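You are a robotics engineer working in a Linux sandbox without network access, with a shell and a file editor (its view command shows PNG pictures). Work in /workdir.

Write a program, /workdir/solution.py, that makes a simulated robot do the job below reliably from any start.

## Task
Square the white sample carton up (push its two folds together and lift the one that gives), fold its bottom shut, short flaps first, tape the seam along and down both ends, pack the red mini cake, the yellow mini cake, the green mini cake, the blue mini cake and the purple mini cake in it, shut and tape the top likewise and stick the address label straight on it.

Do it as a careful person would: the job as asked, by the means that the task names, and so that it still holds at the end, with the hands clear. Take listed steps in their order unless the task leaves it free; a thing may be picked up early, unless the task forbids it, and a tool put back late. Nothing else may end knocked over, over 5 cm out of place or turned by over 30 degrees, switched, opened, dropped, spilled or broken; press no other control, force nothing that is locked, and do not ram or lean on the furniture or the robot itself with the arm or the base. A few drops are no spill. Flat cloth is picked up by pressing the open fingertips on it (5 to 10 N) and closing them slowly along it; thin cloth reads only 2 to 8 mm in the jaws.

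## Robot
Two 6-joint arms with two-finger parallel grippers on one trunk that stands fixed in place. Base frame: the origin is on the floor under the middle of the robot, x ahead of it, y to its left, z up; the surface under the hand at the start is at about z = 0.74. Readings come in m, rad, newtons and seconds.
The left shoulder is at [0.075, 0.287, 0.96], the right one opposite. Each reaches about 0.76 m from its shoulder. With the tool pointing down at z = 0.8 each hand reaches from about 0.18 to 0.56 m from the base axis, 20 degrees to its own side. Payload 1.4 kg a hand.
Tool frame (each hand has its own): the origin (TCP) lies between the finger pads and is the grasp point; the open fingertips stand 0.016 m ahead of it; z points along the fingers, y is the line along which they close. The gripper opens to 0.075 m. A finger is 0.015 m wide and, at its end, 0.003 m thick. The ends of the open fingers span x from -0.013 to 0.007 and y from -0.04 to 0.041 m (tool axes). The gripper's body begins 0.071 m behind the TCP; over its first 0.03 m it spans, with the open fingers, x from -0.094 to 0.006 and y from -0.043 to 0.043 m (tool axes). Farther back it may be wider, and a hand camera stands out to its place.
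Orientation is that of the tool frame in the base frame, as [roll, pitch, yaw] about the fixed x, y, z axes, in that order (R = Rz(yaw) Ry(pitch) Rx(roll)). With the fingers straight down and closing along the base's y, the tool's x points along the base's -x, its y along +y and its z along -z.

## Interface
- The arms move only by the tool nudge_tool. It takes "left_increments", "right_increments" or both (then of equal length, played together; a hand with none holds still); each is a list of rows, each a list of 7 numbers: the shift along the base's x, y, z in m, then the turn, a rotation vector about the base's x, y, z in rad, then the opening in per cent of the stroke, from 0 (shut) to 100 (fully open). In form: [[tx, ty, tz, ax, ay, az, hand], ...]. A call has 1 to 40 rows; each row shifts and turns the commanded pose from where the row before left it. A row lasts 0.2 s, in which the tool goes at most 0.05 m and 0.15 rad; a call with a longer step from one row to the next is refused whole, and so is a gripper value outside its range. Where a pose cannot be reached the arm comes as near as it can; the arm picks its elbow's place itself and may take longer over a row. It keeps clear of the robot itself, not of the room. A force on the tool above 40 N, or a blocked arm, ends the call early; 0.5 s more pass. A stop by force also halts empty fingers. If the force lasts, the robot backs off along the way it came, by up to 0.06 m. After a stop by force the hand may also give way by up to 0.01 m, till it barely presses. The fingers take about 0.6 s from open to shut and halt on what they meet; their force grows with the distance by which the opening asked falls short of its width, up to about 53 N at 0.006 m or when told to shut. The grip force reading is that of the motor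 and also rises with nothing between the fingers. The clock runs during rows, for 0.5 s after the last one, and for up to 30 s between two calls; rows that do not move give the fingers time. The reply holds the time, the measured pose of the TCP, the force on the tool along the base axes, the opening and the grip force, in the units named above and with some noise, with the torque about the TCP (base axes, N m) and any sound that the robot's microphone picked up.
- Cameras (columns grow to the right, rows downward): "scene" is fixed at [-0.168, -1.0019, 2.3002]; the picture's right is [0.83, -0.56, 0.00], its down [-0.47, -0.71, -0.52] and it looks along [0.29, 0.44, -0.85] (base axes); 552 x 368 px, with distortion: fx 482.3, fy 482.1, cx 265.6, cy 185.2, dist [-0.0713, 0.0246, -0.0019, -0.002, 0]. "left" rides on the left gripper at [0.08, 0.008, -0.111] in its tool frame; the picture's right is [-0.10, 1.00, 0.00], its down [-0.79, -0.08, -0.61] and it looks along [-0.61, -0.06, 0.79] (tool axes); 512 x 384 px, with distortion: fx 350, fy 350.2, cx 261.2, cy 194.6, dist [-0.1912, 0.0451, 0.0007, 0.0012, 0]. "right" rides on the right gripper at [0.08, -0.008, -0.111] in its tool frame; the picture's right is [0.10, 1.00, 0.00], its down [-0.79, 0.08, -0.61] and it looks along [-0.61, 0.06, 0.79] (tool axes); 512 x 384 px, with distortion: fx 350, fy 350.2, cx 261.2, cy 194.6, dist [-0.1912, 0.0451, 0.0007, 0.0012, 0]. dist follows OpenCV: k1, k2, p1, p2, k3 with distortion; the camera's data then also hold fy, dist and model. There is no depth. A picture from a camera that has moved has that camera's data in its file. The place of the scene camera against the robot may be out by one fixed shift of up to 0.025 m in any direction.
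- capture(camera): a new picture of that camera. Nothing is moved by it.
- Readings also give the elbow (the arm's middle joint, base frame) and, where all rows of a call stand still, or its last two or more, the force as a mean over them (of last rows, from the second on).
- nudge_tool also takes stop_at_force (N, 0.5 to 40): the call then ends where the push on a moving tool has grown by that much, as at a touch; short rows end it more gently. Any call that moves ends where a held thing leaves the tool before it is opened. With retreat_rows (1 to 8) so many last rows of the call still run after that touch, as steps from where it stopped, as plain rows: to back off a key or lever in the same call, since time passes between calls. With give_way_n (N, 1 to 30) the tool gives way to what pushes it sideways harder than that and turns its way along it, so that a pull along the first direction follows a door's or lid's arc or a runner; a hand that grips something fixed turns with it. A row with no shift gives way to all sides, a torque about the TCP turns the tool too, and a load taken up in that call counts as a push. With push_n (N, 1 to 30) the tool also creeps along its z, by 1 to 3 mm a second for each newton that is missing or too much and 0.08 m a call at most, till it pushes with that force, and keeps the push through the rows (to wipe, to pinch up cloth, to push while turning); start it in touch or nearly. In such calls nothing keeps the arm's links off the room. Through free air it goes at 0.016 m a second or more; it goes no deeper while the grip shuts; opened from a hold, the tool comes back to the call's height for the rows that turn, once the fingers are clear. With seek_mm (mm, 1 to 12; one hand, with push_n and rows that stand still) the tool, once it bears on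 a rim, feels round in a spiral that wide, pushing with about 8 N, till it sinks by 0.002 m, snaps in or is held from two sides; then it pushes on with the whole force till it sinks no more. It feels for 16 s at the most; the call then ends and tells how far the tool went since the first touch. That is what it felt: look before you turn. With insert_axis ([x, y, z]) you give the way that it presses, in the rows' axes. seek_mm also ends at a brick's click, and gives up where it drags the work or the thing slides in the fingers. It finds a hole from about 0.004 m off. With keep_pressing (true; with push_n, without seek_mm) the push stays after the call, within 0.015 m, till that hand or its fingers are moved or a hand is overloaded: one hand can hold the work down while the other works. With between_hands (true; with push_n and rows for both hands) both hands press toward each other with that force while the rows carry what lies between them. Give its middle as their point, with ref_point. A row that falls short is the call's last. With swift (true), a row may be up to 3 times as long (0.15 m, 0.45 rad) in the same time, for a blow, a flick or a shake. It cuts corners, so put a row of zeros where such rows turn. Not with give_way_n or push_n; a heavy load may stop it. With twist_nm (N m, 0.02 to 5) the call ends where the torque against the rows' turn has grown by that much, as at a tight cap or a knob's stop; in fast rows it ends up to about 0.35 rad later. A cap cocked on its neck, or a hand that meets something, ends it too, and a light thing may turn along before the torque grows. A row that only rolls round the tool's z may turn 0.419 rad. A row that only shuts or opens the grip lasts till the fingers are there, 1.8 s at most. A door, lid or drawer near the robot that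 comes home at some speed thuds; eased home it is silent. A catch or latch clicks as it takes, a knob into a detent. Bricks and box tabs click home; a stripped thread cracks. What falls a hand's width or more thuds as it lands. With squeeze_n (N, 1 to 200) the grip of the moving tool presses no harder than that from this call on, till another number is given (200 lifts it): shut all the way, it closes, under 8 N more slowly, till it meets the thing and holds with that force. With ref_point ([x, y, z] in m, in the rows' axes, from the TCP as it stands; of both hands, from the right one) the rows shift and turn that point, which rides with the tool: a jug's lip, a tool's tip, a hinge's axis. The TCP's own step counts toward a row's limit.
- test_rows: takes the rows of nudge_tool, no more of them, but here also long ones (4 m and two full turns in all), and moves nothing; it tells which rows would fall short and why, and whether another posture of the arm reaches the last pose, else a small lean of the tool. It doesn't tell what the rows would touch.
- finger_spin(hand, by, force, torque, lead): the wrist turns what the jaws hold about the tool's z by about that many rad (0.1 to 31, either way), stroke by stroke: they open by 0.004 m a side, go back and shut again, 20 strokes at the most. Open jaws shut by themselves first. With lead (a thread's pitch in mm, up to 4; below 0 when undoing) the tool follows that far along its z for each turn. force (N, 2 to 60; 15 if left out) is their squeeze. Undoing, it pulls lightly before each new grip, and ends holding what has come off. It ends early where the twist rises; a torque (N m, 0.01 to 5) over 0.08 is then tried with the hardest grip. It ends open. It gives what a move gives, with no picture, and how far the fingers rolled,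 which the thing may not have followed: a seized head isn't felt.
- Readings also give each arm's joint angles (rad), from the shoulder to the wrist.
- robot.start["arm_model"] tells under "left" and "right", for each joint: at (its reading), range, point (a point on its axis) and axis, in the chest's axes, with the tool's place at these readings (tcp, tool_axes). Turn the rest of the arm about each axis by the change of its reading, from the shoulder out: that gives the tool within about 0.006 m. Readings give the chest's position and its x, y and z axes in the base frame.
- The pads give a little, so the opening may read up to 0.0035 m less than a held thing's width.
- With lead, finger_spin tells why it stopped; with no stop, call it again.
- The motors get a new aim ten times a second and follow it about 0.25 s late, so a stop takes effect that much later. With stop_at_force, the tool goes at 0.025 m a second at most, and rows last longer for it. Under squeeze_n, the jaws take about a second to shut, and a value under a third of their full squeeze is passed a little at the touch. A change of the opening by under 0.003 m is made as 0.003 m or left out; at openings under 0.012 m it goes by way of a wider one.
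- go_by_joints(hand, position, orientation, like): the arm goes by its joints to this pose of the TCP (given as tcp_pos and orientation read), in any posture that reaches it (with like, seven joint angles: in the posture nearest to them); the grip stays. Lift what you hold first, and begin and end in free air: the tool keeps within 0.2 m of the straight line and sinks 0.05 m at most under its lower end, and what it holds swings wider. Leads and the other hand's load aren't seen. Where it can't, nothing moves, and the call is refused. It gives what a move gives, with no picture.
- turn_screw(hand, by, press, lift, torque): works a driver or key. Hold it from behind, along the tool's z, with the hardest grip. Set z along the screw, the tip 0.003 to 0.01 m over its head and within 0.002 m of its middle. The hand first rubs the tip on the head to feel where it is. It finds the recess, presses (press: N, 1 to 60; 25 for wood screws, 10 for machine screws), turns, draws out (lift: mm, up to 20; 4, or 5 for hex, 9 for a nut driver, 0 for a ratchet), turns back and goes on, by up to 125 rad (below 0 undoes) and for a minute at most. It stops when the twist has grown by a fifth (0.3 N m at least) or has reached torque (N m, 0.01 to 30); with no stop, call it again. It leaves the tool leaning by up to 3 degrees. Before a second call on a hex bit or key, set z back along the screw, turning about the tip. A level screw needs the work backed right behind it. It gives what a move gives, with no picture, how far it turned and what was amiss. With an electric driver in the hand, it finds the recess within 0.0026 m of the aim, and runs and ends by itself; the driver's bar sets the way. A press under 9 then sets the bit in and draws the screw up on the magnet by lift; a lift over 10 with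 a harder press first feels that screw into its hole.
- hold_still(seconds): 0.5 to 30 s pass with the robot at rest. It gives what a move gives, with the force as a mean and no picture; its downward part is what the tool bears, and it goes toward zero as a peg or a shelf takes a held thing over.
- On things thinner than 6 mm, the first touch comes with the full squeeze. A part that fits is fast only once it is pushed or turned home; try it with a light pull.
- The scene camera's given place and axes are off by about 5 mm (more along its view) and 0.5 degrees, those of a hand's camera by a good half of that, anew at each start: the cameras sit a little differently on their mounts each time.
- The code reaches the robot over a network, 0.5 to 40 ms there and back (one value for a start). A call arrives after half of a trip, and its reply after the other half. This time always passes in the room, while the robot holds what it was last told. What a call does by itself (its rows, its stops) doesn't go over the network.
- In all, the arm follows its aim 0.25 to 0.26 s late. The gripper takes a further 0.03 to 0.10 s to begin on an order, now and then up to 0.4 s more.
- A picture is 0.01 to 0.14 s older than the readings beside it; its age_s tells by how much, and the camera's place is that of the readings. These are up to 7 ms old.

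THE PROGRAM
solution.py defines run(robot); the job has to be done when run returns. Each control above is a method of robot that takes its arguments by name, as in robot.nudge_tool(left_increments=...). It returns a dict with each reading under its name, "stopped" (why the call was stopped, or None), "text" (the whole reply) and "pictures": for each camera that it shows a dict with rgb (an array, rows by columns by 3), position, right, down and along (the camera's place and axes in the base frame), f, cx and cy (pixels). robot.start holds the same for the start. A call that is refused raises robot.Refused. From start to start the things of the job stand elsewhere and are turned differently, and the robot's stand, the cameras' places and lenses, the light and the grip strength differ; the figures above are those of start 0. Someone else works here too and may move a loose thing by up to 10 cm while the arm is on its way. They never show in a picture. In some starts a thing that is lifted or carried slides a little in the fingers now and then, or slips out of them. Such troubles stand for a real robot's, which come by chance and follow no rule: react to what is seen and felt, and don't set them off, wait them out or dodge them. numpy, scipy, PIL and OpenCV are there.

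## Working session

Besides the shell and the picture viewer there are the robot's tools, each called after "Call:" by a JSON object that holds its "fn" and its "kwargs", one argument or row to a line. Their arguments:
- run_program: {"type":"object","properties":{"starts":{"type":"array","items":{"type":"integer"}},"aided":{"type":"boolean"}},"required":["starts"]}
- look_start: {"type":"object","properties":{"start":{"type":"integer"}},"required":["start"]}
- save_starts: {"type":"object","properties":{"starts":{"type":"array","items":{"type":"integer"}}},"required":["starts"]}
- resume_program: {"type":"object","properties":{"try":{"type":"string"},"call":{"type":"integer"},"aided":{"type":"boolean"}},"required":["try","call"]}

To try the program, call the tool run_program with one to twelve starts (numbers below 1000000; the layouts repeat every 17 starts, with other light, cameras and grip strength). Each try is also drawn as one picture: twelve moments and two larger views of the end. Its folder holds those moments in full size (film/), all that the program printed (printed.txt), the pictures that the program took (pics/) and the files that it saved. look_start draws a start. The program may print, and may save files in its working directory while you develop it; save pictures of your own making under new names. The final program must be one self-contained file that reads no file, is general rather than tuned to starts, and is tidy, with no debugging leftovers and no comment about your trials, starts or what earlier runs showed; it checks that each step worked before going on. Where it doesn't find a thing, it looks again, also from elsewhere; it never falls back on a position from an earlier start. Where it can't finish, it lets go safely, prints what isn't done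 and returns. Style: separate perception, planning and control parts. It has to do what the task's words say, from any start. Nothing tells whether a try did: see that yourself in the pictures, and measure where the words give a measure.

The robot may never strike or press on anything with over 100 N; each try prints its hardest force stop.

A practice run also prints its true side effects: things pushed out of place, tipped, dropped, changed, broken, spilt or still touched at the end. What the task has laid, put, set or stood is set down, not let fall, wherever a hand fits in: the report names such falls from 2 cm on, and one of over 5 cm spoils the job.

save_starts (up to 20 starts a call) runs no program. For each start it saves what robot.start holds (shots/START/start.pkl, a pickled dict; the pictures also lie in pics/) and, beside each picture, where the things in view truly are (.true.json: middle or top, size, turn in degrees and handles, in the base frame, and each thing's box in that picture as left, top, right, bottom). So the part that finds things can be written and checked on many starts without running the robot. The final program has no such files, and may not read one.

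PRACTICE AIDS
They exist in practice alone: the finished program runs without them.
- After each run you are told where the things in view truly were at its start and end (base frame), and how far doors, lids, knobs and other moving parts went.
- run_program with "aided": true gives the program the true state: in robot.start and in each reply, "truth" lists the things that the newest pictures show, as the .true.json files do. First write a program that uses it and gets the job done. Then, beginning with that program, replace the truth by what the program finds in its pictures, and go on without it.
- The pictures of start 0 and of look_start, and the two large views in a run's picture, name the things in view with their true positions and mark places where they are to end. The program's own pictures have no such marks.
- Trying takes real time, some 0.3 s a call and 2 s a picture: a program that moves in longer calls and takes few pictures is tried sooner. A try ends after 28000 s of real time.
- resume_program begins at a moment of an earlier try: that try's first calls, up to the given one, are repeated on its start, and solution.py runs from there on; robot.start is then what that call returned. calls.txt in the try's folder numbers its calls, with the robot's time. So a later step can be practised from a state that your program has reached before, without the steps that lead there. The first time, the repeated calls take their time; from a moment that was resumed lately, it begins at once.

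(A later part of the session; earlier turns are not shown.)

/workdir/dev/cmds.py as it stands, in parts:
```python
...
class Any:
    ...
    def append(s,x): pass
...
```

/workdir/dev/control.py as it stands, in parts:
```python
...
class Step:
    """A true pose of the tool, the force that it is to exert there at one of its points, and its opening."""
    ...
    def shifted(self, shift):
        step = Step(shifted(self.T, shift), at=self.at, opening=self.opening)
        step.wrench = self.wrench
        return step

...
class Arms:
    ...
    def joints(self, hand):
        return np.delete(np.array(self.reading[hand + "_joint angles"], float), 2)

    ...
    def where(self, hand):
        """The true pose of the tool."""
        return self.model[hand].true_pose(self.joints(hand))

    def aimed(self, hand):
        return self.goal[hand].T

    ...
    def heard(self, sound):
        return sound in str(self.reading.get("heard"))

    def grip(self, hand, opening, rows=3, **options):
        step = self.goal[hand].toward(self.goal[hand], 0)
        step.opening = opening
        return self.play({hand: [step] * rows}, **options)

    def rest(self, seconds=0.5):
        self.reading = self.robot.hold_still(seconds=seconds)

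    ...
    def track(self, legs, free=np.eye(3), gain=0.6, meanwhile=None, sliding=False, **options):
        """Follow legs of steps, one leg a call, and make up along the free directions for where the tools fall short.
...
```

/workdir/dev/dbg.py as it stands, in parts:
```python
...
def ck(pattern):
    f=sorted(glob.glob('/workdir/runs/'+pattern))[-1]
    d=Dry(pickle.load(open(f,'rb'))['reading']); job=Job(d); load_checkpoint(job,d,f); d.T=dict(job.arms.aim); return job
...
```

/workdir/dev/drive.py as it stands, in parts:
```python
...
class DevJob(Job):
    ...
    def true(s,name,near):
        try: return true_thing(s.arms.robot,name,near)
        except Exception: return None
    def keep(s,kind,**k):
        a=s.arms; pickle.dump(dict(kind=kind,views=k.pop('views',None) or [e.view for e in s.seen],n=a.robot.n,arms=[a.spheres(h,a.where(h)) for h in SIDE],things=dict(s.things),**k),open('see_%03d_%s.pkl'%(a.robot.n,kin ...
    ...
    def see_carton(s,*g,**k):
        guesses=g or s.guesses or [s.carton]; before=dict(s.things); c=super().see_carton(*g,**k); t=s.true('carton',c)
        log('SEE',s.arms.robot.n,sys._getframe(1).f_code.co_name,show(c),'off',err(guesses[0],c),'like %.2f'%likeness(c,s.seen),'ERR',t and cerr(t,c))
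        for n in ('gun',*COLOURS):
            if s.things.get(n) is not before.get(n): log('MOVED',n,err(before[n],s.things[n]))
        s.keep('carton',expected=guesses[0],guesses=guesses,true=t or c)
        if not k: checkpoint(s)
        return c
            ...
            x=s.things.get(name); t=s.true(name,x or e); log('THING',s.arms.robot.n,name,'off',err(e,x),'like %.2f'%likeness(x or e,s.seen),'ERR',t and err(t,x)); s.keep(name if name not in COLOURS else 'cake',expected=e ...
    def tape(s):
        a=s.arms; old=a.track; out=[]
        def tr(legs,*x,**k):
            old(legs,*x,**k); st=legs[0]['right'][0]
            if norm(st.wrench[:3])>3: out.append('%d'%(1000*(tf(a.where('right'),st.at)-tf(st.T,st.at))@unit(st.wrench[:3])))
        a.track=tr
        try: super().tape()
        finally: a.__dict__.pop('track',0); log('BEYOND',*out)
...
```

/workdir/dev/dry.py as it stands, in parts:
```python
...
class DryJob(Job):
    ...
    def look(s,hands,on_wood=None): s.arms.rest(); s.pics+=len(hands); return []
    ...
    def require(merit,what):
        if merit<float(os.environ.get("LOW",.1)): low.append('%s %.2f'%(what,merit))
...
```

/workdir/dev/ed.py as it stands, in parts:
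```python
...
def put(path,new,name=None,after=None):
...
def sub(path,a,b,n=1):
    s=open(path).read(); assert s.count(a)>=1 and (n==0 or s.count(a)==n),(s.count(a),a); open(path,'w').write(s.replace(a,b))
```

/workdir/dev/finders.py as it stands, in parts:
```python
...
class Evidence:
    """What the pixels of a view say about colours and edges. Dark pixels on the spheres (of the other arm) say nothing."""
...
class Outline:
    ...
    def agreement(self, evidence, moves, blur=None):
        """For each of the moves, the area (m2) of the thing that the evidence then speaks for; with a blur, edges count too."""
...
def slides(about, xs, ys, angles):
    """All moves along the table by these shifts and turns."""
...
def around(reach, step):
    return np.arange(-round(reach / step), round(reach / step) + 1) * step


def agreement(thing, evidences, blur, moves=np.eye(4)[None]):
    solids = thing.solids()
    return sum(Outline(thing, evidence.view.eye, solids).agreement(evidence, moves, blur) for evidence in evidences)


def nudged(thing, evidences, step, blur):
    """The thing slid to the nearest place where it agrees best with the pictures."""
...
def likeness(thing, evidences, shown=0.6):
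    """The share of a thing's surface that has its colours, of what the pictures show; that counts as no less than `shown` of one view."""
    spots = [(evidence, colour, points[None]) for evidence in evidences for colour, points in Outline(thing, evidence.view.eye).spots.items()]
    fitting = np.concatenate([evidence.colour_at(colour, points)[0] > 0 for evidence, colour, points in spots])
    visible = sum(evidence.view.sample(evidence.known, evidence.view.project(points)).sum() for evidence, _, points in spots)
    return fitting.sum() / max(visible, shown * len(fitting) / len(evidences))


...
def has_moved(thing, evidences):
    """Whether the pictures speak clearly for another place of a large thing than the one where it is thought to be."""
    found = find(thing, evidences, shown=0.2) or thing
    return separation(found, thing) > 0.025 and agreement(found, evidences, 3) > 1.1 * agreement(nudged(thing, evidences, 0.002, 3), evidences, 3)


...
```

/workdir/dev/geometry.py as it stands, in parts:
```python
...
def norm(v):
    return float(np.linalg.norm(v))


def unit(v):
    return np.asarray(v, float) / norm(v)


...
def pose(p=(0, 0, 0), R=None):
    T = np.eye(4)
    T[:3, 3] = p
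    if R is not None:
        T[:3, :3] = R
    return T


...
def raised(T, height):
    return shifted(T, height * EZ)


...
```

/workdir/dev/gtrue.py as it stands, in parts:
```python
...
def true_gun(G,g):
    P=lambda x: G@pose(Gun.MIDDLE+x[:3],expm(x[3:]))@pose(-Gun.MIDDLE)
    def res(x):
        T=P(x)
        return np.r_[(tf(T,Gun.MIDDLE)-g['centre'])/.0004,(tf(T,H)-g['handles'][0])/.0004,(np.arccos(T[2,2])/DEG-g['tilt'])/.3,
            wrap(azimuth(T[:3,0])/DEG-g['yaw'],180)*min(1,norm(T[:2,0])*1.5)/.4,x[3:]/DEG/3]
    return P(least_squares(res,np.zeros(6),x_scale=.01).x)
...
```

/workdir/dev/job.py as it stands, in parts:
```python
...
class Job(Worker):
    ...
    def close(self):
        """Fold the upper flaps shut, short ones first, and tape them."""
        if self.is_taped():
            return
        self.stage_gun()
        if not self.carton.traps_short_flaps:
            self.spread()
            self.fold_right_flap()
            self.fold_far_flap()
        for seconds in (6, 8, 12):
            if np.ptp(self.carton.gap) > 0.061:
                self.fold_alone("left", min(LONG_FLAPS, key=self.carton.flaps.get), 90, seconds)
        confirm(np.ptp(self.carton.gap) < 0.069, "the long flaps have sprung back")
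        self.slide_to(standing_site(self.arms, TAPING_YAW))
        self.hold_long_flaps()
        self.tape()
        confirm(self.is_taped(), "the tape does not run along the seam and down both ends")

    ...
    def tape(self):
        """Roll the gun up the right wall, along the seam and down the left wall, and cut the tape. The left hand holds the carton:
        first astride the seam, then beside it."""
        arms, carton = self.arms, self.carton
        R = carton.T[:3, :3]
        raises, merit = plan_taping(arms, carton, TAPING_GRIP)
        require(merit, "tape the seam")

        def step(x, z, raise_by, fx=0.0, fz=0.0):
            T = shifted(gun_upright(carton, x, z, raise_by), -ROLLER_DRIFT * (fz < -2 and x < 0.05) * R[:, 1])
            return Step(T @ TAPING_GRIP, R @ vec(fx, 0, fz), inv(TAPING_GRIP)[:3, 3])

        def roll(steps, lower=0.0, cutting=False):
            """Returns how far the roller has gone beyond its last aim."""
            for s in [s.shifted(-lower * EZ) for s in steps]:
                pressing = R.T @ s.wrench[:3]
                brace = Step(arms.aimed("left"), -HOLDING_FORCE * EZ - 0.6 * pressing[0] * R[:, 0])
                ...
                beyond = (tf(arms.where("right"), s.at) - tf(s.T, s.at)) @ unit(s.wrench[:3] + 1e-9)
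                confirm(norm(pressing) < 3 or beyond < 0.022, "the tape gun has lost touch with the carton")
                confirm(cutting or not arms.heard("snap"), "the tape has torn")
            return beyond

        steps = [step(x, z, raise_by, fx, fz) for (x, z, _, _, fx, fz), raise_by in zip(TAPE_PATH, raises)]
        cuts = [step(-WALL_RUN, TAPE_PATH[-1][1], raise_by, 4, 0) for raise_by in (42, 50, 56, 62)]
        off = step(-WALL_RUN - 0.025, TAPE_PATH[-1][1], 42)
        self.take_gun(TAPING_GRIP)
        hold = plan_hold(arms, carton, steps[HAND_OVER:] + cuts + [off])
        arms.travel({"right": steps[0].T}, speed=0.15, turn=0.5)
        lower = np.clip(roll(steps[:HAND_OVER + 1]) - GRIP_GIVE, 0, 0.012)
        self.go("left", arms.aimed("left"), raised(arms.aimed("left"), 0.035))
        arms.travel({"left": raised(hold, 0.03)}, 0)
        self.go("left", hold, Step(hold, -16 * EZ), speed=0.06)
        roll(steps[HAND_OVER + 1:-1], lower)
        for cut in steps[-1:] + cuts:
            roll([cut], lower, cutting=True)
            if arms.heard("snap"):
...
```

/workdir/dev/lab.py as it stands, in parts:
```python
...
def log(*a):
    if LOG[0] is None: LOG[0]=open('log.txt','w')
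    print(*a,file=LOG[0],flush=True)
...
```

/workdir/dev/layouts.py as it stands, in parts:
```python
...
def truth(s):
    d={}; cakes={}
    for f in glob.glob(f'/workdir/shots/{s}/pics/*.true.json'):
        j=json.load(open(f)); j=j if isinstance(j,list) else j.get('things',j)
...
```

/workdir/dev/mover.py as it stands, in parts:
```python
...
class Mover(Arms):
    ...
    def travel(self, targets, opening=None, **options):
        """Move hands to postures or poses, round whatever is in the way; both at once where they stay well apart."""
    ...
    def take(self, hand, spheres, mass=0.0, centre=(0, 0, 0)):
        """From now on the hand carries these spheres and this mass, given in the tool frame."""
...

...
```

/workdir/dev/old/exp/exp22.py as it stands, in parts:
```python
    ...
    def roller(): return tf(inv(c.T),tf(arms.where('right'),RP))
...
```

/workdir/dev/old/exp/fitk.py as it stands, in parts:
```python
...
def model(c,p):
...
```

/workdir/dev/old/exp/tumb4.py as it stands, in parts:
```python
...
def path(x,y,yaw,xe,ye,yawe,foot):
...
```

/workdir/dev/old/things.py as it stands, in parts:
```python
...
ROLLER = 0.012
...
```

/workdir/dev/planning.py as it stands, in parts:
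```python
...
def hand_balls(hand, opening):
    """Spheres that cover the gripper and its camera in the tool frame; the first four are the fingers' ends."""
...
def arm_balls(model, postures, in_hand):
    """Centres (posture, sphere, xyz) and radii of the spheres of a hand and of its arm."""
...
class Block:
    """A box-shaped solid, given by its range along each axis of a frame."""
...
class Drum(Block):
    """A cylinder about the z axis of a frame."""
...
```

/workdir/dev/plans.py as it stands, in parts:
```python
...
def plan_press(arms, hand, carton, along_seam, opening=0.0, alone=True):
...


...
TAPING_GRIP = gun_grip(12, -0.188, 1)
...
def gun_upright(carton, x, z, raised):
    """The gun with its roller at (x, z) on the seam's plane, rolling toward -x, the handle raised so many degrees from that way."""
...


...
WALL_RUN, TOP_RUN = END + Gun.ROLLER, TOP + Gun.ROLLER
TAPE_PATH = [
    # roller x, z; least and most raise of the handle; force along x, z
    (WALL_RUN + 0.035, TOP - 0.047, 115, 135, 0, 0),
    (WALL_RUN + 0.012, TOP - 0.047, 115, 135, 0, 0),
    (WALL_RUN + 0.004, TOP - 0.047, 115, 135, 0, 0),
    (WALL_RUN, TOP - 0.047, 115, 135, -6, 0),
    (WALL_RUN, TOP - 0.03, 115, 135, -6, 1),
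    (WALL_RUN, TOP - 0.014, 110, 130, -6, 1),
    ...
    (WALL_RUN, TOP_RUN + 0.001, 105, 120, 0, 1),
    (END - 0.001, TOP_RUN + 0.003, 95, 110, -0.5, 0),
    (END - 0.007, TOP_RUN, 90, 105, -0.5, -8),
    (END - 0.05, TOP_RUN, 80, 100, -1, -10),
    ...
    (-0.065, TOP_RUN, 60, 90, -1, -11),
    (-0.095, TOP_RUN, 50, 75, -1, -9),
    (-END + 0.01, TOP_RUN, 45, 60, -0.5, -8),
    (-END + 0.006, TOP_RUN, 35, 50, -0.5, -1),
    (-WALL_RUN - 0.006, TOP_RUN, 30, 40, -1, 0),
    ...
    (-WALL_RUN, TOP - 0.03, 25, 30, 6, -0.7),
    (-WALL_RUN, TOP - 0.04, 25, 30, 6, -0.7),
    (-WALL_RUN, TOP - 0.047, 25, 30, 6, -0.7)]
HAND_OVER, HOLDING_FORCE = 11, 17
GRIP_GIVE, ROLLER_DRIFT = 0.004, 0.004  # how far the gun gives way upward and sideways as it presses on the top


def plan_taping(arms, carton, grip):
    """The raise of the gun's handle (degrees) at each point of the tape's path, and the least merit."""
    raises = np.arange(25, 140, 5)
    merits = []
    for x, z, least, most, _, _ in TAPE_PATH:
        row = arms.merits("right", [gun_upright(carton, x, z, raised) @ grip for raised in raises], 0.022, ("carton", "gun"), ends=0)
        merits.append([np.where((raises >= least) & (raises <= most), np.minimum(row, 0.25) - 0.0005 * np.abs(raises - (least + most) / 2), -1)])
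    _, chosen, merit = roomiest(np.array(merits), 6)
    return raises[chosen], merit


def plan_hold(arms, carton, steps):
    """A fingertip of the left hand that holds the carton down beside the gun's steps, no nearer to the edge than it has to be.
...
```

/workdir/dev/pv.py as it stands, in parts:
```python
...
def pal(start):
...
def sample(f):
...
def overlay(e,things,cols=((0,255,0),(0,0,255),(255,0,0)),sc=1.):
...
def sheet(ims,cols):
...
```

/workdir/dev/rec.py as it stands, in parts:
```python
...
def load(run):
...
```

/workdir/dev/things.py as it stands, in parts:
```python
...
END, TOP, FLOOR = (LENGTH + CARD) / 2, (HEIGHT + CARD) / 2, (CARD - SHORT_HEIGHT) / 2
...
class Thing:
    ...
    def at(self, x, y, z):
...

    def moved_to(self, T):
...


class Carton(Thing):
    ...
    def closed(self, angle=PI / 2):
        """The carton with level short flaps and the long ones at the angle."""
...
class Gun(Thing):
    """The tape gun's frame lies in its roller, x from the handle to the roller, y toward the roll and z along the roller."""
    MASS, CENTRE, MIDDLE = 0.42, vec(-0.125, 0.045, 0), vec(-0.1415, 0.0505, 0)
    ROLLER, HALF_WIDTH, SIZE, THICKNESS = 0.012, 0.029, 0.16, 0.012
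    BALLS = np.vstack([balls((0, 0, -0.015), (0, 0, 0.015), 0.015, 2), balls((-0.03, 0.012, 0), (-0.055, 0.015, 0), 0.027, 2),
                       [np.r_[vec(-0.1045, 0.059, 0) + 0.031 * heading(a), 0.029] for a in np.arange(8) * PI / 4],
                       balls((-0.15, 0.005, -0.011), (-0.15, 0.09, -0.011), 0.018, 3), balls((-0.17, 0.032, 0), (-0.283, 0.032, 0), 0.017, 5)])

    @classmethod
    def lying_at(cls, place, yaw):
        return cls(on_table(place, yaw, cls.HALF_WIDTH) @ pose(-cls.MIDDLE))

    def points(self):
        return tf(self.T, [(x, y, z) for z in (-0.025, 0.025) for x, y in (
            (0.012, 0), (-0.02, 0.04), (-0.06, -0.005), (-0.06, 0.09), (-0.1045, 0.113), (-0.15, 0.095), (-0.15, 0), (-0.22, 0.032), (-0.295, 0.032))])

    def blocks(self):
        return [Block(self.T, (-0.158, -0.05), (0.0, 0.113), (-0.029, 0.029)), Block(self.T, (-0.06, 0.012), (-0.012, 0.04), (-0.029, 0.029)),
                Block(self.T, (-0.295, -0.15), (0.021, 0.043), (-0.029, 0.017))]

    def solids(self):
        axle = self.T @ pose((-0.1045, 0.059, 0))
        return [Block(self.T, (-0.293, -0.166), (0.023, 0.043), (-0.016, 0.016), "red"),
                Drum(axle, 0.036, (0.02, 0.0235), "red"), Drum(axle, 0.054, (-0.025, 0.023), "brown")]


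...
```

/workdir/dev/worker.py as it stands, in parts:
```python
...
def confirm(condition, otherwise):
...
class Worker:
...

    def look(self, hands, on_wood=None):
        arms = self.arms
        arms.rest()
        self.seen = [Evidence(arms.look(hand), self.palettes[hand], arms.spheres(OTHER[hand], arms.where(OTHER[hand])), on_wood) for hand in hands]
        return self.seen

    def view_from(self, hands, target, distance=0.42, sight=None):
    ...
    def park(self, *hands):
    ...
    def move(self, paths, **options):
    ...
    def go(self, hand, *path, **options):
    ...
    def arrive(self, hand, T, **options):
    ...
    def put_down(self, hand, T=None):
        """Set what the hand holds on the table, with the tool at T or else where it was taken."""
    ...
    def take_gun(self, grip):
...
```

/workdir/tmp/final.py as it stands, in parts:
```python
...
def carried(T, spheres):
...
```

View /workdir/tmp/m.png

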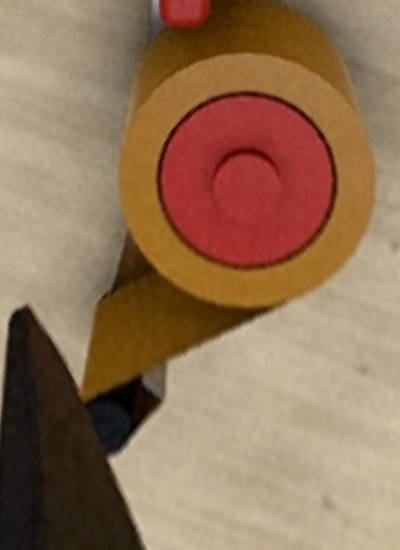

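```bash
cd /workdir/dev; export OMP_NUM_THREADS=1 OPENBLAS_NUM_THREADS=1; cat ed.py; cat > /tmp/e.py <<'E'
from ed import *
put('things.py','''class GunNose(Gun):
    """The front of the gun as it shows from below: the tape on its way from the roll to the roller."""
    MIDDLE, SIZE = vec(-0.04, 0.01, 0), 0.065

    def solids(self):
        tape = (-0.024, 0.024)
        return [Block(self.T, (-0.01, 0.01), (-0.01, 0.01), tape, "brown"), Block(self.T @ pose(R=rz(28 * DEG)), (-0.012, -0.011), (0, 0.09), tape, "brown"),
                Drum(self.T @ pose(self.AXLE), 0.054, tape, "brown")]
''',after='Gun')
sub('things.py','''    ROLLER, HALF_WIDTH, SIZE, THICKNESS = 0.012, 0.029, 0.16, 0.012
''','''    AXLE, ROLLER, HALF_WIDTH, SIZE, THICKNESS = vec(-0.1045, 0.059, 0), 0.012, 0.029, 0.16, 0.012
''')
sub('things.py','axle = self.T @ pose((-0.1045, 0.059, 0))','axle = self.T @ pose(self.AXLE)')
put('finders.py','''def find_nose(nose, grip, evidences):
    """The nose of the gun in the hand, or None. Between the fingers the gun may lean about their closing line, and slide."""
    for reach, step, blur in ((0.03, 0.003, 3), (0.004, 0.001, 1.2)):
        plane = nose.T @ pose(grip[:3, 3], rx(PI / 2))
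        moves = plane @ slides(vec(0, 0, 0), around(reach, step), [0], around(reach, step) / grip[0, 3]) @ inv(plane)
        nose = nose.moved_to(moves[agreement(nose, evidences, blur, moves).argmax()] @ nose.T)
    return nose if likeness(nose, evidences) > 0.6 else None
''',after='find')
E
./py /tmp/e.py; cat > /tmp/v.py <<'E'
from pv import *
from gtrue import true_gun
ims=[]
for f in sorted(glob.glob('/workdir/runs/080_start149/see_*sight*')):
    d=sample(f); e=d['ev'][0]; G=GunNose(d['expected'].T); T=GunNose(true_gun(G.T,d['gun']))
    P,b=pal(149)
    for ev in ([e],[Evidence(e.view,P['left'])]):
        t0=time.time(); N=find_nose(G,TAPING_GRIP,ev)
        print('true',(inv(G.T)@T.T)[:3,3]*1000,'found',N and (inv(G.T)@N.T)[:3,3]*1000,'%.2f'%likeness(N or G,ev),'%.2f'%(time.time()-t0))
    c=d['things']['carton']; c2=nudged(nudged(c,[e],.003,3),[e],.001,1.3); print('carton true',(inv(c.T)@d['true'].T)[:3,3]*1000,'nudged',(inv(c.T)@c2.T)[:3,3]*1000,'end',(tf(inv(c.T),c2.at(END,0,0))-END*EX)*1000)
    ims.append(overlay(ev[0],[G,N],sc=2)[60:460,300:800])
sheet(ims,3)
E
./py /tmp/v.py
```

```text
"""dev helper: replace whole functions/methods by name"""
import re
def put(path,new,name=None,after=None):
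    s=open(path).read(); new=new.strip('\n')+'\n'
    ind=re.match(r' *',new)[0]; own=re.search(r'(?:def|class) (\w+)',new)[1]
    def span(n):
        m=re.search(r'^%s(?:def|class) %s\b'%(ind,n),s,re.M); assert m,n
        e=re.compile(r'\n\n+(?= {0,%d}\S)|\n*\Z'%len(ind)).search(s,m.end()); return m.start(),e.start()+1
    if after: a=b=span(after)[1]; new=('\n' if ind else '\n\n')+new
    else: a,b=span(name or own)
    open(path,'w').write(s[:a]+new+s[b:])
def cut(path,name):
    s=open(path).read(); m=re.search(r'^( *)(?:def|class) %s\b'%name,s,re.M)
    e=re.compile(r'\n\n+(?= {0,%d}\S)|\n*\Z'%len(m[1])).search(s,m.end()); open(path,'w').write(s[:m.start()]+s[e.end():])
def sub(path,a,b,n=1):
    s=open(path).read(); assert s.count(a)>=1 and (n==0 or s.count(a)==n),(s.count(a),a); open(path,'w').write(s.replace(a,b))
true [ -2.239  -5.372 -17.116] found [ 9.106  0.    -4.001] 0.87 0.02
true [ -2.239  -5.372 -17.116] found [ 7.13  -0.    -7.035] 0.99 0.02
carton true [ 3.435  6.406 -0.375] nudged [-0.847  0.532  0.   ] end [-0.858  2.179  0.   ]
true [ -2.176  -5.405 -15.316] found [ 9.035 -0.    -1.   ] 0.80 0.02
true [ -2.176  -5.405 -15.316] found [ 9.118 -0.    -9.1  ] 0.85 0.02
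carton true [ 3.379  6.432 -0.341] nudged [-0.726  6.362  0.   ] end [-0.726  6.362  0.   ]
true [ -2.868  -4.024 -18.035] found [  4.75   -0.    -18.924] 0.83 0.02
true [ -2.868  -4.024 -18.035] found [ 6.116 -0.    -9.148] 1.00 0.02
carton true [ 3.459  6.321 -0.347] nudged [1.911 1.161 0.   ] end [1.908 0.338 0.   ]
```

View /workdir/tmp/m.png

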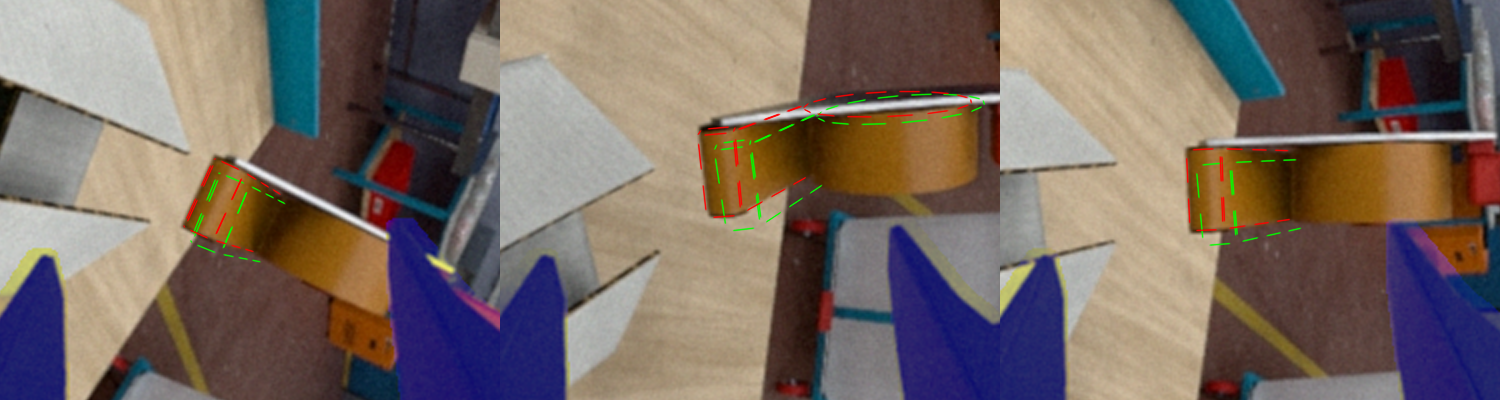

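```bash
cd /workdir; cat dev/dry.py; cat dev/da.sh dev/go.sh
```

```text
"""dry run of the job against an ideal robot and world: python dry.py LAYOUT|CHECKPOINT [until] [noise]"""
from drive import *
import drive, lab
class Dry:
    class Refused(Exception): pass
    def __init__(s,start):
        s.r={k:v for k,v in start.items() if k!='truth'}; s.r['pictures']=pickle.load(open('/workdir/shots/3/start.pkl','rb'))['pictures']; s.start=s.r; s.t=0; s.n=0
        s.T={h:forward(h,np.delete(s.r[h+'_joint angles'],2)) for h in SIDE}; s.truth={}; s.cakes=[]; s.all_cakes={}
    def reply(s):
        r=dict(s.r); r['stopped']=None; r['text']=''; r['time']=s.t; s.n+=1
        for h in SIDE:
            r[h+'_joint angles']=np.insert(inverse(h,s.T[h]),2,0); r[h+'_tcp_pos']=s.T[h][:3,3]; r[h+'_orientation']=Rotation.from_matrix(s.T[h][:3,:3]).as_euler('xyz')
        return r
    def nudge_tool(s,**k):
        n=0
        for h in SIDE:
            for row in k.get(h+'_increments',[]):
                assert norm(row[:3])<=.05 and norm(row[3:6])<=.15, row
                s.T[h]=moved(s.T[h],np.array(row[:6]))
            n=max(n,len(k.get(h+'_increments',[])))
        s.t+=n*.2+.5; return s.reply()
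    def go_by_joints(s,hand,position,orientation,like=None):
        s.T[hand]=pose(position,Rotation.from_euler('xyz',orientation).as_matrix()); s.t+=2; return s.reply()
    def hold_still(s,seconds): s.t+=seconds; return s.reply()
    def capture(s,camera): return s.reply()
class DryJob(Job):
    noise=0
    def jitter(s,c):
        return c.moved_to(turned(shifted(c.T,np.r_[s.rnd.normal(0,s.noise*.01,2),0]),rz(s.rnd.normal(0,s.noise*3*DEG)),c.T[:3,3]))
    def look(s,hands,on_wood=None): s.arms.rest(); s.pics+=len(hands); return []
    def is_taped(s):
        if s.carton.shut:
            s.view_from(["right"], s.carton.at(END, 0, 0.02), 0.33, s.carton.T[:3, :3] @ vec(-0.75, 0.3, -0.6))
            J.require(unit(tf(s.arms.aimed('right'),(.08,0,-.111))-s.carton.at(END,0,TOP))@s.carton.T[:3,0]-.3,'wall view')
        return False
    def is_labelled(s): return False
def dry(what,until=None,noise=0.,seed=0,verbose=True):
    os.makedirs('/workdir/tmp/dry',exist_ok=True); os.chdir('/workdir/tmp/dry')
    W.find_carton=lambda guesses,ev: guesses[0] if sys._getframe(2).f_code.co_name in('make_room','slide_to','hold_long_flaps','pack') else job.jitter(guesses[0])
    W.find=lambda t,*a,**k:t; W.likeness=W.stays=J.share=lambda *a:1; W.find_moved=lambda *a:{}; J.holds=lambda *a:True; J.has_moved=lambda *a:False
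    J.confirm=W.confirm=lambda *a: None
    low=[]
    def require(merit,what):
        if merit<float(os.environ.get("LOW",.1)): low.append('%s %.2f'%(what,merit))
    import search, plans
    J.require=W.require=search.require=plans.require=require
    Arms.where=lambda s,h: s.aimed(h) if h in s.goal else s.model[h].true_pose(s.joints(h))
    Arms.width=lambda s,h: .022 if h in job.loads and job.loads[h][0]=='gun' else .05
    if isinstance(what,str):
        d=Dry(pickle.load(open(what,'rb'))['reading']); job=DryJob(d); load_checkpoint(job,d,what); d.T=dict(job.arms.aim)
    else:
        d=Dry(pickle.load(open('/workdir/shots/3/start.pkl','rb'))); job=DryJob(d); job.things.update(what); job.stage=1; job.arms.swing({h:[PARK[h]] for h in SIDE})
    job.noise,job.rnd,job.pics=noise,np.random.default_rng(seed),0; out=[]
    for name,(_,f) in list(zip(NAMES+['home'],job.steps()+[(0,job.return_gun)]))[job.stage:NAMES.index(until)+1 if until else None]:
        t,c=d.t,time.time(); del low[:]
        try: f()
        except Exception as e:
            if verbose: traceback.print_exc()
            out.append('%s FAILED %r %s %s'%(name,e,low,[x.name for x in traceback.extract_tb(e.__traceback__)[1:]])); print(out[-1]) if verbose else 0; break
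        if low: out.append('%s: %s'%(name,'; '.join(low)))
        if verbose: print('%-9s %4.0fs cpu %.1f %s'%(name,d.t-t,time.time()-c,'; '.join(low)),flush=True)
    return job,out,d.t
def layout(k): return pickle.load(open('/workdir/tmp/lay_%d.pkl'%(k%17),'rb'))
if __name__=='__main__':
    a=sys.argv[1:]+[None]*3
    job,_,t=dry(layout(int(a[0])) if a[0].isdigit() else a[0],a[1] if a[1]!='-' else None,float(a[2] or 0)); print('total %.0f s, %d pictures'%(t,job.pics))
#!/bin/bash
# da.sh until layouts...: dry runs, two at a time
export OMP_NUM_THREADS=1 OPENBLAS_NUM_THREADS=1; u=$1; shift
echo "$@" | tr ' ' '\n' | xargs -P2 -I{} /workdir/dev/py dryall.py $u {} | sort -n
#!/bin/bash
# go.sh [checkpoint-glob] [until]: write the dev stub
ck=None; [ -n "$1" ] && [ "$1" != - ] && ck="'$(ls /workdir/runs/$1 | tail -1)'"
un=None; [ -n "$2" ] && un="'$2'"
printf "import sys\nsys.path.insert(0,'/workdir/dev')\nimport drive\ndef run(robot): drive.run(robot,$ck,$un,${3:-5})\n" > /workdir/solution.py; tail -1 /workdir/solution.py
```

```bash
cd /workdir/dev; export OMP_NUM_THREADS=1 OPENBLAS_NUM_THREADS=1; cat > /tmp/e.py <<'E'
from ed import *
sub('things.py','return [Block(self.T, (-0.01, 0.01), (-0.01, 0.01), tape, "brown"), Block(self.T @ pose(R=rz(28 * DEG)), (-0.012, -0.011), (0, 0.09), tape, "brown"),\n                Drum(self.T @ pose(self.AXLE), 0.054, tape, "brown")]',
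 'return [Block(self.T, (-0.007, 0.013), (-0.015, 0.005), tape, "brown"), Drum(self.T @ pose(self.AXLE), 0.054, tape, "brown"),\n                Block(self.T @ pose(R=rz(28 * DEG)), (-0.012, -0.011), (-0.006, 0.09), tape, "brown")]')
sub('finders.py','return nose if likeness(nose, evidences) > 0.6 else None','return nose if likeness(nose, evidences, 0.3) > 0.6 else None')
put('mover.py','''    def body(self, hand):
        """Spheres round the arm as it stands, without its load."""
        return arm_balls(self.model[hand], self.joints(hand), hand_balls(hand, self.goal[hand].opening))
''',after='spheres')
put('worker.py','''    def look(self, hands, on_wood=None):
        self.arms.rest()
        self.seen = [Evidence(self.arms.look(hand), self.palettes[hand], self.arms.body(OTHER[hand]), on_wood) for hand in hands]
        return self.seen
''')
cut('job.py','hold_long_flaps')
sub('job.py','''        self.hold_long_flaps()
        self.tape()
''','''        self.take_gun(TAPING_GRIP)
        self.tape(self.sight_gun())
''')
put('job.py','''    def sight_gun(self):
        """Show the gun to the left camera, in line with the seam. Returns the tool's pose in the frame of the gun as it is seen."""
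        arms, carton = self.arms, self.carton
        arms.travel({"right": gun_upright(carton, WALL_RUN + 0.04, TOP + 0.08, 110) @ TAPING_GRIP}, speed=0.15, turn=0.5)
        self.view_from(["left"], carton.at(END + 0.04, 0, TOP + 0.09), 0.42, carton.T[:3, :3] @ vec(1, 0, -0.6))
        confirm(not has_moved(carton, self.look(["left"])), "the carton has been moved")
        nose = find_nose(GunNose(arms.where("right") @ inv(TAPING_GRIP)), TAPING_GRIP, self.seen)
        confirm(nose, "the tape gun does not show in the hand")
        return inv(nose.T) @ arms.where("right")

    def hold_long_flaps(self):
        """Leaves the open left hand astride the seam, holding both flaps down."""
        arms, carton = self.arms, self.carton
        hold = plan_press(arms, "left", carton, -0.075, STROKE, alone=False)
        astride = shifted(hold, np.mean(carton.gap) * carton.T[:3, 1])
        arms.travel({"left": raised(astride, 0.085)}, STROKE)
        self.arrive("left", raised(astride, 0.07), speed=0.06)
        self.go("left", raised(arms.aimed("left"), -0.025), Step(raised(hold, 0.025), -3 * EZ), Step(hold, -10 * EZ), Step(hold, -16 * EZ), speed=0.04)
        self.things["carton"], self.guesses = carton.closed(), [carton.closed(), carton.closed(52 * DEG)]
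        confirm(abs(arms.where("left")[2, 3] - hold[2, 3]) < 0.016, "the long flaps are not down")

    def tape(self, grip):
        """Roll the gun up the right wall, along the seam and down the left wall, and cut the tape. The left hand holds the carton:
        first astride the seam, then beside it."""
        arms, carton = self.arms, self.carton.closed()
        R = carton.T[:3, :3]

        def step(x, z, raise_by, fx=0.0, fz=0.0):
            T = shifted(gun_upright(carton, x, z, raise_by), -ROLLER_DRIFT * (fz < -2 and x < 0.05) * R[:, 1])
            return Step(T @ grip, R @ vec(fx, 0, fz), inv(grip)[:3, 3])

        def roll(steps, lower=0.0, may_snap=False):
            """Returns how far the roller has gone beyond its last aim."""
            for s in [s.shifted(-lower * EZ) for s in steps]:
                pressing = R.T @ s.wrench[:3]
                brace = Step(arms.aimed("left"), -HOLDING_FORCE * EZ - 0.6 * pressing[0] * R[:, 0])
                arms.track([{"right": [s]}], R.T[np.abs(pressing) < 1.2], meanwhile={"left": [brace]}, speed=0.05)
                beyond = (tf(arms.where("right"), s.at) - tf(s.T, s.at)) @ unit(s.wrench[:3] + 1e-9)
                confirm(norm(pressing) < 3 or beyond < 0.022, "the tape gun has lost touch with the carton")
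                confirm(may_snap or not arms.heard("snap"), "the tape has torn")
            return beyond

        steps = [step(x, z, raise_by, fx, fz) for (x, z, _, _, fx, fz), raise_by in zip(TAPE_PATH, plan_taping(arms, carton, grip))]
        cuts = [step(-WALL_RUN, TAPE_PATH[-1][1], raise_by, 4, 0) for raise_by in (42, 50, 56, 62)]
        off = step(-WALL_RUN - 0.025, TAPE_PATH[-1][1], 42)
        self.hold_long_flaps()
        hold = plan_hold(arms, carton, steps[HAND_OVER:] + cuts + [off])
        arms.travel({"right": steps[0].T}, speed=0.15, turn=0.5)
        roll(steps[:UNDER_WAY], may_snap=True)
        lower = np.clip(roll(steps[UNDER_WAY:HAND_OVER + 1]) - GRIP_GIVE, 0, 0.012)
        self.go("left", arms.aimed("left"), raised(arms.aimed("left"), 0.035))
        arms.travel({"left": raised(hold, 0.03)}, 0)
        self.go("left", hold, Step(hold, -16 * EZ), speed=0.06)
        roll(steps[HAND_OVER + 1:-1], lower)
        for cut in steps[-1:] + cuts:
            roll([cut], lower, may_snap=True)
            if arms.heard("snap"):
                break
        self.move({"right": [off], "left": [Step(hold, -12 * EZ)]}, speed=0.05)
        self.go("left", hold, raised(hold, 0.03))
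        self.park("left")
        self.put_down("right")
        self.see_carton()
''',name='tape')
sub('plans.py','''    (WALL_RUN + 0.035, TOP - 0.047, 115, 135, 0, 0),
    (WALL_RUN + 0.012, TOP - 0.047, 115, 135, 0, 0),
    (WALL_RUN + 0.004, TOP - 0.047, 115, 135, 0, 0),
    (WALL_RUN, TOP - 0.047, 115, 135, -6, 0),
''','''    (WALL_RUN + 0.035, TOP - 0.04, 115, 135, 0, 0),
    (WALL_RUN + 0.016, TOP - 0.04, 115, 135, 0, 0),
    (WALL_RUN + 0.006, TOP - 0.042, 115, 135, 0, 0),
    (WALL_RUN, TOP - 0.044, 115, 135, -6, 0),
''')
sub('plans.py','''    (END - 0.001, TOP_RUN + 0.003, 95, 110, -0.5, 0),
    (END - 0.007, TOP_RUN, 90, 105, -0.5, -8),''','''    (END - 0.006, TOP_RUN + 0.003, 95, 110, -0.5, 0),
    (END - 0.011, TOP_RUN, 90, 105, -0.5, -8),''')
sub('plans.py','''    (-0.095, TOP_RUN, 50, 75, -1, -9),
    (-END + 0.01, TOP_RUN, 45, 60, -0.5, -8),
    (-END + 0.006, TOP_RUN, 35, 50, -0.5, -1),''','''    (-0.092, TOP_RUN, 50, 75, -1, -9),
    (-END + 0.015, TOP_RUN, 45, 60, -0.5, -8),
    (-END + 0.011, TOP_RUN, 35, 50, -0.5, -1),''')
sub('plans.py','''    (-WALL_RUN, TOP - 0.04, 25, 30, 6, -0.7),
    (-WALL_RUN, TOP - 0.047, 25, 30, 6, -0.7)]
HAND_OVER, HOLDING_FORCE = 11, 17
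''','''    (-WALL_RUN, TOP - 0.04, 25, 30, 6, -0.7),
    (-WALL_RUN, TOP - 0.046, 25, 30, 6, -0.7)]
UNDER_WAY, HAND_OVER = 5, 11  # the points of that path from which the tape has taken hold, and at which the left hand steps aside
HOLDING_FORCE = 17
''')
sub('plans.py','''each point of the tape's path, and the least merit."""''','''each point of the tape's path."""''')
sub('plans.py','''    return raises[chosen], merit
''','''    require(merit, "tape the seam")
    return raises[chosen]
''')
sub('drive.py','''    def tape(s):
''','''    def sight_gun(s):
        g=None
        try: g=super().sight_gun(); return g
        finally:
            G=Gun(s.arms.where('right')@inv(TAPING_GRIP)); c=s.carton; t=s.true('carton',c); tg=dict(s.arms.robot.truth.get('red tape gun',{})); s.keep('sight',expected=G,true=t,gun=tg)
            from gtrue import true_gun
            N=g is not None and GunNose(s.arms.where('right')@inv(g))
            log('SIGHT',s.arms.robot.n,N and (inv(G.T)@N.T)[:3,3]*1000,N and 'like %.2f'%likeness(N,s.seen,.3),'true',tg and t and (inv(G.T)@c.T@inv(t.T)@true_gun(G.T,tg))[:3,3]*1000,'gap %.3f'%np.ptp(c.gap))
    def hold_long_flaps(s):
        try: super().hold_long_flaps()
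        finally: log('HOLD %.1f'%(1000*(s.arms.where('left')-s.arms.aimed('left'))[2,3]))
    def tape(s,grip):
''')
sub('drive.py','try: super().tape()','try: super().tape(grip)')
sub('dry.py',"J.has_moved=lambda *a:False","J.has_moved=lambda *a:False; J.find_nose=lambda n,g,e: n.moved_to(n.T@pose(g[:3,3]+job.noise*job.rnd.normal(0,.006)*EX,ry((1+job.noise*job.rnd.normal(0,3))*DEG))@pose(-g[:3,3]))")
E
./py /tmp/e.py; grep -n "plan_taping" *.py | grep -v "^x\|^exp" | head; grep -n "^def arm_balls" -A10 planning.py; time LOW=.1 NOISE=.6 ./da.sh bottom 3 14 10 13
```

```text
job.py:326:        steps = [step(x, z, raise_by, fx, fz) for (x, z, _, _, fx, fz), raise_by in zip(TAPE_PATH, plan_taping(arms, carton, grip))]
plans.py:455:def plan_taping(arms, carton, grip):
35:def arm_balls(model, postures, in_hand):
36-    """Centres (posture, sphere, xyz) and radii of the spheres of a hand and of its arm."""
37-    s, q = -SIDE[model.hand], np.atleast_2d(postures) + model.zeros
38-    R = turns(2, s * q[:, 0])
39-    shoulder = arm_base(model.hand) + 0.02 * R[:, :, 0]
40-    R = R @ turns(1, q[:, 1])
41-    elbow = shoulder + 0.264 * R[:, :, 2]
42-    R = R @ turns(1, q[:, 2] - PI / 2)
43-    heel, knuckle = elbow + 0.06 * R[:, :, 2] + 0.06 * R[:, :, 0], elbow + R @ vec(0.245, 0, 0.06)
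44-    R = R @ turns(1, q[:, 3])
45-    wrist = knuckle + 0.074 * R[:, :, 0]
3 gun [ 0.46 -0.62] 13 carton [ 0.37 -0.21] -87 385s bottom: slide the carton 0.08; take the tape gun 0.08; wall view 0.03
10 gun [ 0.47 -0.68] 41 carton [ 0.43 -0.29] -46 389s bottom: slide the carton 0.08; wall view 0.00
13 gun [ 0.56 -0.57] 4 carton [ 0.47 -0.19] -48 394s bottom: move the tape gun 0.09; slide the carton 0.08; take the tape gun 0.09; wall view 0.02
14 gun [ 0.61 -0.47] 11 carton [ 0.5  -0.12] -71 393s bottom: fold a flap 0.02; wall view 0.05
real	0m34.894s
user	0m55.342s
sys	0m1.006s
```

```bash
cd /workdir/dev; export OMP_NUM_THREADS=1 OPENBLAS_NUM_THREADS=1; cat dbg.py | head -12; cat > /tmp/t.py <<'E'
from dbg import *
import plans
job=ck('078_start149/ck_237*'); a=job.arms; c=job.carton.closed(); a.take('right',carried(inv(TAPING_GRIP),Gun.BALLS),Gun.MASS,tf(inv(TAPING_GRIP),Gun.CENTRE))
plans.require=lambda m,w: print('%.2f'%m,end=' ')
g=TAPING_GRIP
for sl in (-.015,0,.015):
    for lean in (-8,-4,0,4,8):
        plan_taping(a,c,inv(pose(g[:3,3]+sl*EX,ry(lean*DEG))@pose(-g[:3,3]))@g)
    print()
E
./py /tmp/t.py; ./go.sh '078_start149/ck_237*' bottom 3
```

```text
from dry import *
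def ck(pattern):
    f=sorted(glob.glob('/workdir/runs/'+pattern))[-1]
    d=Dry(pickle.load(open(f,'rb'))['reading']); job=Job(d); load_checkpoint(job,d,f); d.T=dict(job.arms.aim); return job
def att(T):
    z=T[:3,2]; a=azimuth(z); p=np.arcsin(-z[2]); R=(rz(a)@ry(p-PI/2)@FINGERS_DOWN).T@T[:3,:3]
    return tuple(round(x/DEG) for x in (a,p,azimuth(R[:,0])))
def why(arms,hand,T,opening=None,carton=None,skip=(),ends=2):
    m=arms.model[hand]; q=m.rough_joints(T); M=np.minimum(q-JOINT_LOW,JOINT_HIGH-q); M[2]=min(M[2],.6*(q[2]-ELBOW_STRAIGHT-.2))
    S=arms.shape(hand,opening)[ends:]; C,R=arm_balls(m,q,S); w=[]
    for name,t in arms.things.items():
        bl=(carton or t).blocks(skip) if name=='carton' else t.blocks()
0.24 0.24 0.24 0.24 0.24 
0.24 0.24 0.24 0.24 0.21 
0.24 0.24 0.24 0.24 0.08 
def run(robot): drive.run(robot,'/workdir/runs/078_start149/ck_237_bottom.pkl','bottom',3)
```

Call:
{"fn": "resume_program", "kwargs": {
  "try": "078_start149",
  "call": 237,
  "aided": true
}}

```text
start 149: the program ran to its end; ended at 543 s after 73 calls; force stops 0; side effects: none; picture: runs/081_start149/film.png
truly, at the start (base frame, m): white sample carton middle [0.473, -0.188, 0.742], turned -48.0 degrees; mini cake middle [0.328, 0.249, 0.76], turned -118.0 degrees; white sample carton inside top [0.44, -0.218, 0.828], turned -48.0 degrees; mini cake middle [0.347, 0.112, 0.76], turned -173.0 degrees; mini cake middle [0.371, -0.016, 0.76], turned -100.0 degrees; mini cake middle [0.434, 0.143, 0.76], turned -108.0 degrees; mini cake middle [0.534, 0.058, 0.76], turned 6.0 degrees; address label middle [0.604, 0.176, 0.815], turned -66.0 degrees; white sample carton left bottom flap middle [0.383, -0.222, 0.749], turned to 0.0 degrees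 (shut 90.0, open 0.0); white sample carton left wall middle [0.45, -0.162, 0.749], turned to 2.0 degrees (shut 90.0, open 0.0); white sample carton front bottom flap middle [0.403, -0.251, 0.742], turned to 0.0 degrees (shut 90.0, open 0.0); white sample carton left top flap middle [0.516, -0.101, 0.749], turned to 0.0 degrees (shut 90.0, open 0.0); white sample carton front top flap middle [0.543, -0.125, 0.742], turned to 0.0 degrees (shut 90.0, open 0.0); label feeder middle [0.627, 0.187, 0.777], turned -66.0 degrees; white sample carton back bottom flap middle [0.517, -0.377, 0.752], turned to 0.0 degrees (shut 90.0, open 0.0); white sample carton back wall middle [0.587, -0.314, 0.752], turned to 178.0 degrees (shut 90.0, open 0.0)
truly, at the end (base frame, m): white sample carton middle [0.375, -0.267, 0.876], turned -56.0 degrees; mini cake middle [0.328, 0.249, 0.76], turned -118.0 degrees; white sample carton inside top [0.447, -0.218, 0.921], turned -56.0 degrees; mini cake middle [0.423, 0.227, 0.76], turned -40.0 degrees; mini cake middle [0.534, 0.058, 0.76], turned 6.0 degrees; address label middle [0.604, 0.176, 0.815], turned -66.0 degrees; white sample carton right bottom flap middle [0.492, -0.285, 0.923], turned to 90.0 degrees (shut 90.0, open 0.0); white sample carton right wall middle [0.515, -0.321, 0.876], turned to 89.2 degrees (shut 90.0, open 0.0); white sample carton front bottom flap middle [0.411, -0.243, 0.927], turned to 90.2 degrees (shut 90.0, open 0.0); white sample carton left bottom flap middle [0.404, -0.154, 0.923], turned to 90.0 degrees (shut 90.0, open 0.0); white sample carton left wall middle [0.38, -0.118, 0.876], turned to 89.2 degrees (shut 90.0, open 0.0); white sample carton back bottom flap middle [0.485, -0.196, 0.927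], turned to 90.3 degrees (shut 90.0, open 0.0); white sample carton right top flap middle [0.515, -0.321, 0.787], turned to -0.0 degrees (shut 90.0, open 0.0); white sample carton back wall middle [0.521, -0.172, 0.876], turned to 90.8 degrees (shut 90.0, open 0.0); white sample carton front top flap middle [0.376, -0.266, 0.783], turned to 1.1 degrees (shut 90.0, open 0.0); white sample carton left top flap middle [0.38, -0.118, 0.787], turned to 0.0 degrees (shut 90.0, open 0.0)
truly, parts that move: white sample carton left bottom flap turns from 90 (shut) to 0 (open) degrees: 0 at the start, 0 to 90 on the way, 90 at the end; white sample carton left wall turns from 90 (shut) to 0 (open) degrees: 2 at the start, 2 to 89.2 on the way, 89.2 at the end; white sample carton front bottom flap turns from 90 (shut) to 0 (open) degrees: 0 at the start, 0 to 90.3 on the way, 90.2 at the end; white sample carton left top flap turns from 90 (shut) to 0 (open) degrees: 0 at the start, 0 to 0 on the way, 0 at the end; white sample carton front top flap turns from 90 (shut) to 0 (open) degrees: 0 at the start, 0 to 1.1 on the way, 1.1 at the end; white sample carton back bottom flap turns from 90 (shut) to 0 (open) degrees: 0 at the start, 0 to 90.3 on the way, 90.3 at the end; white sample carton back wall turns from 90 (shut) to 0 (open) degrees: 178 at the start, 90.8 to 178 on the way, 90.8 at the end; white sample carton right bottom flap turns from 90 (shut) to 0 (open) degrees: 87.8 at the start, 87.8 to 90 on the way, 90 at the end
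reached turn
```

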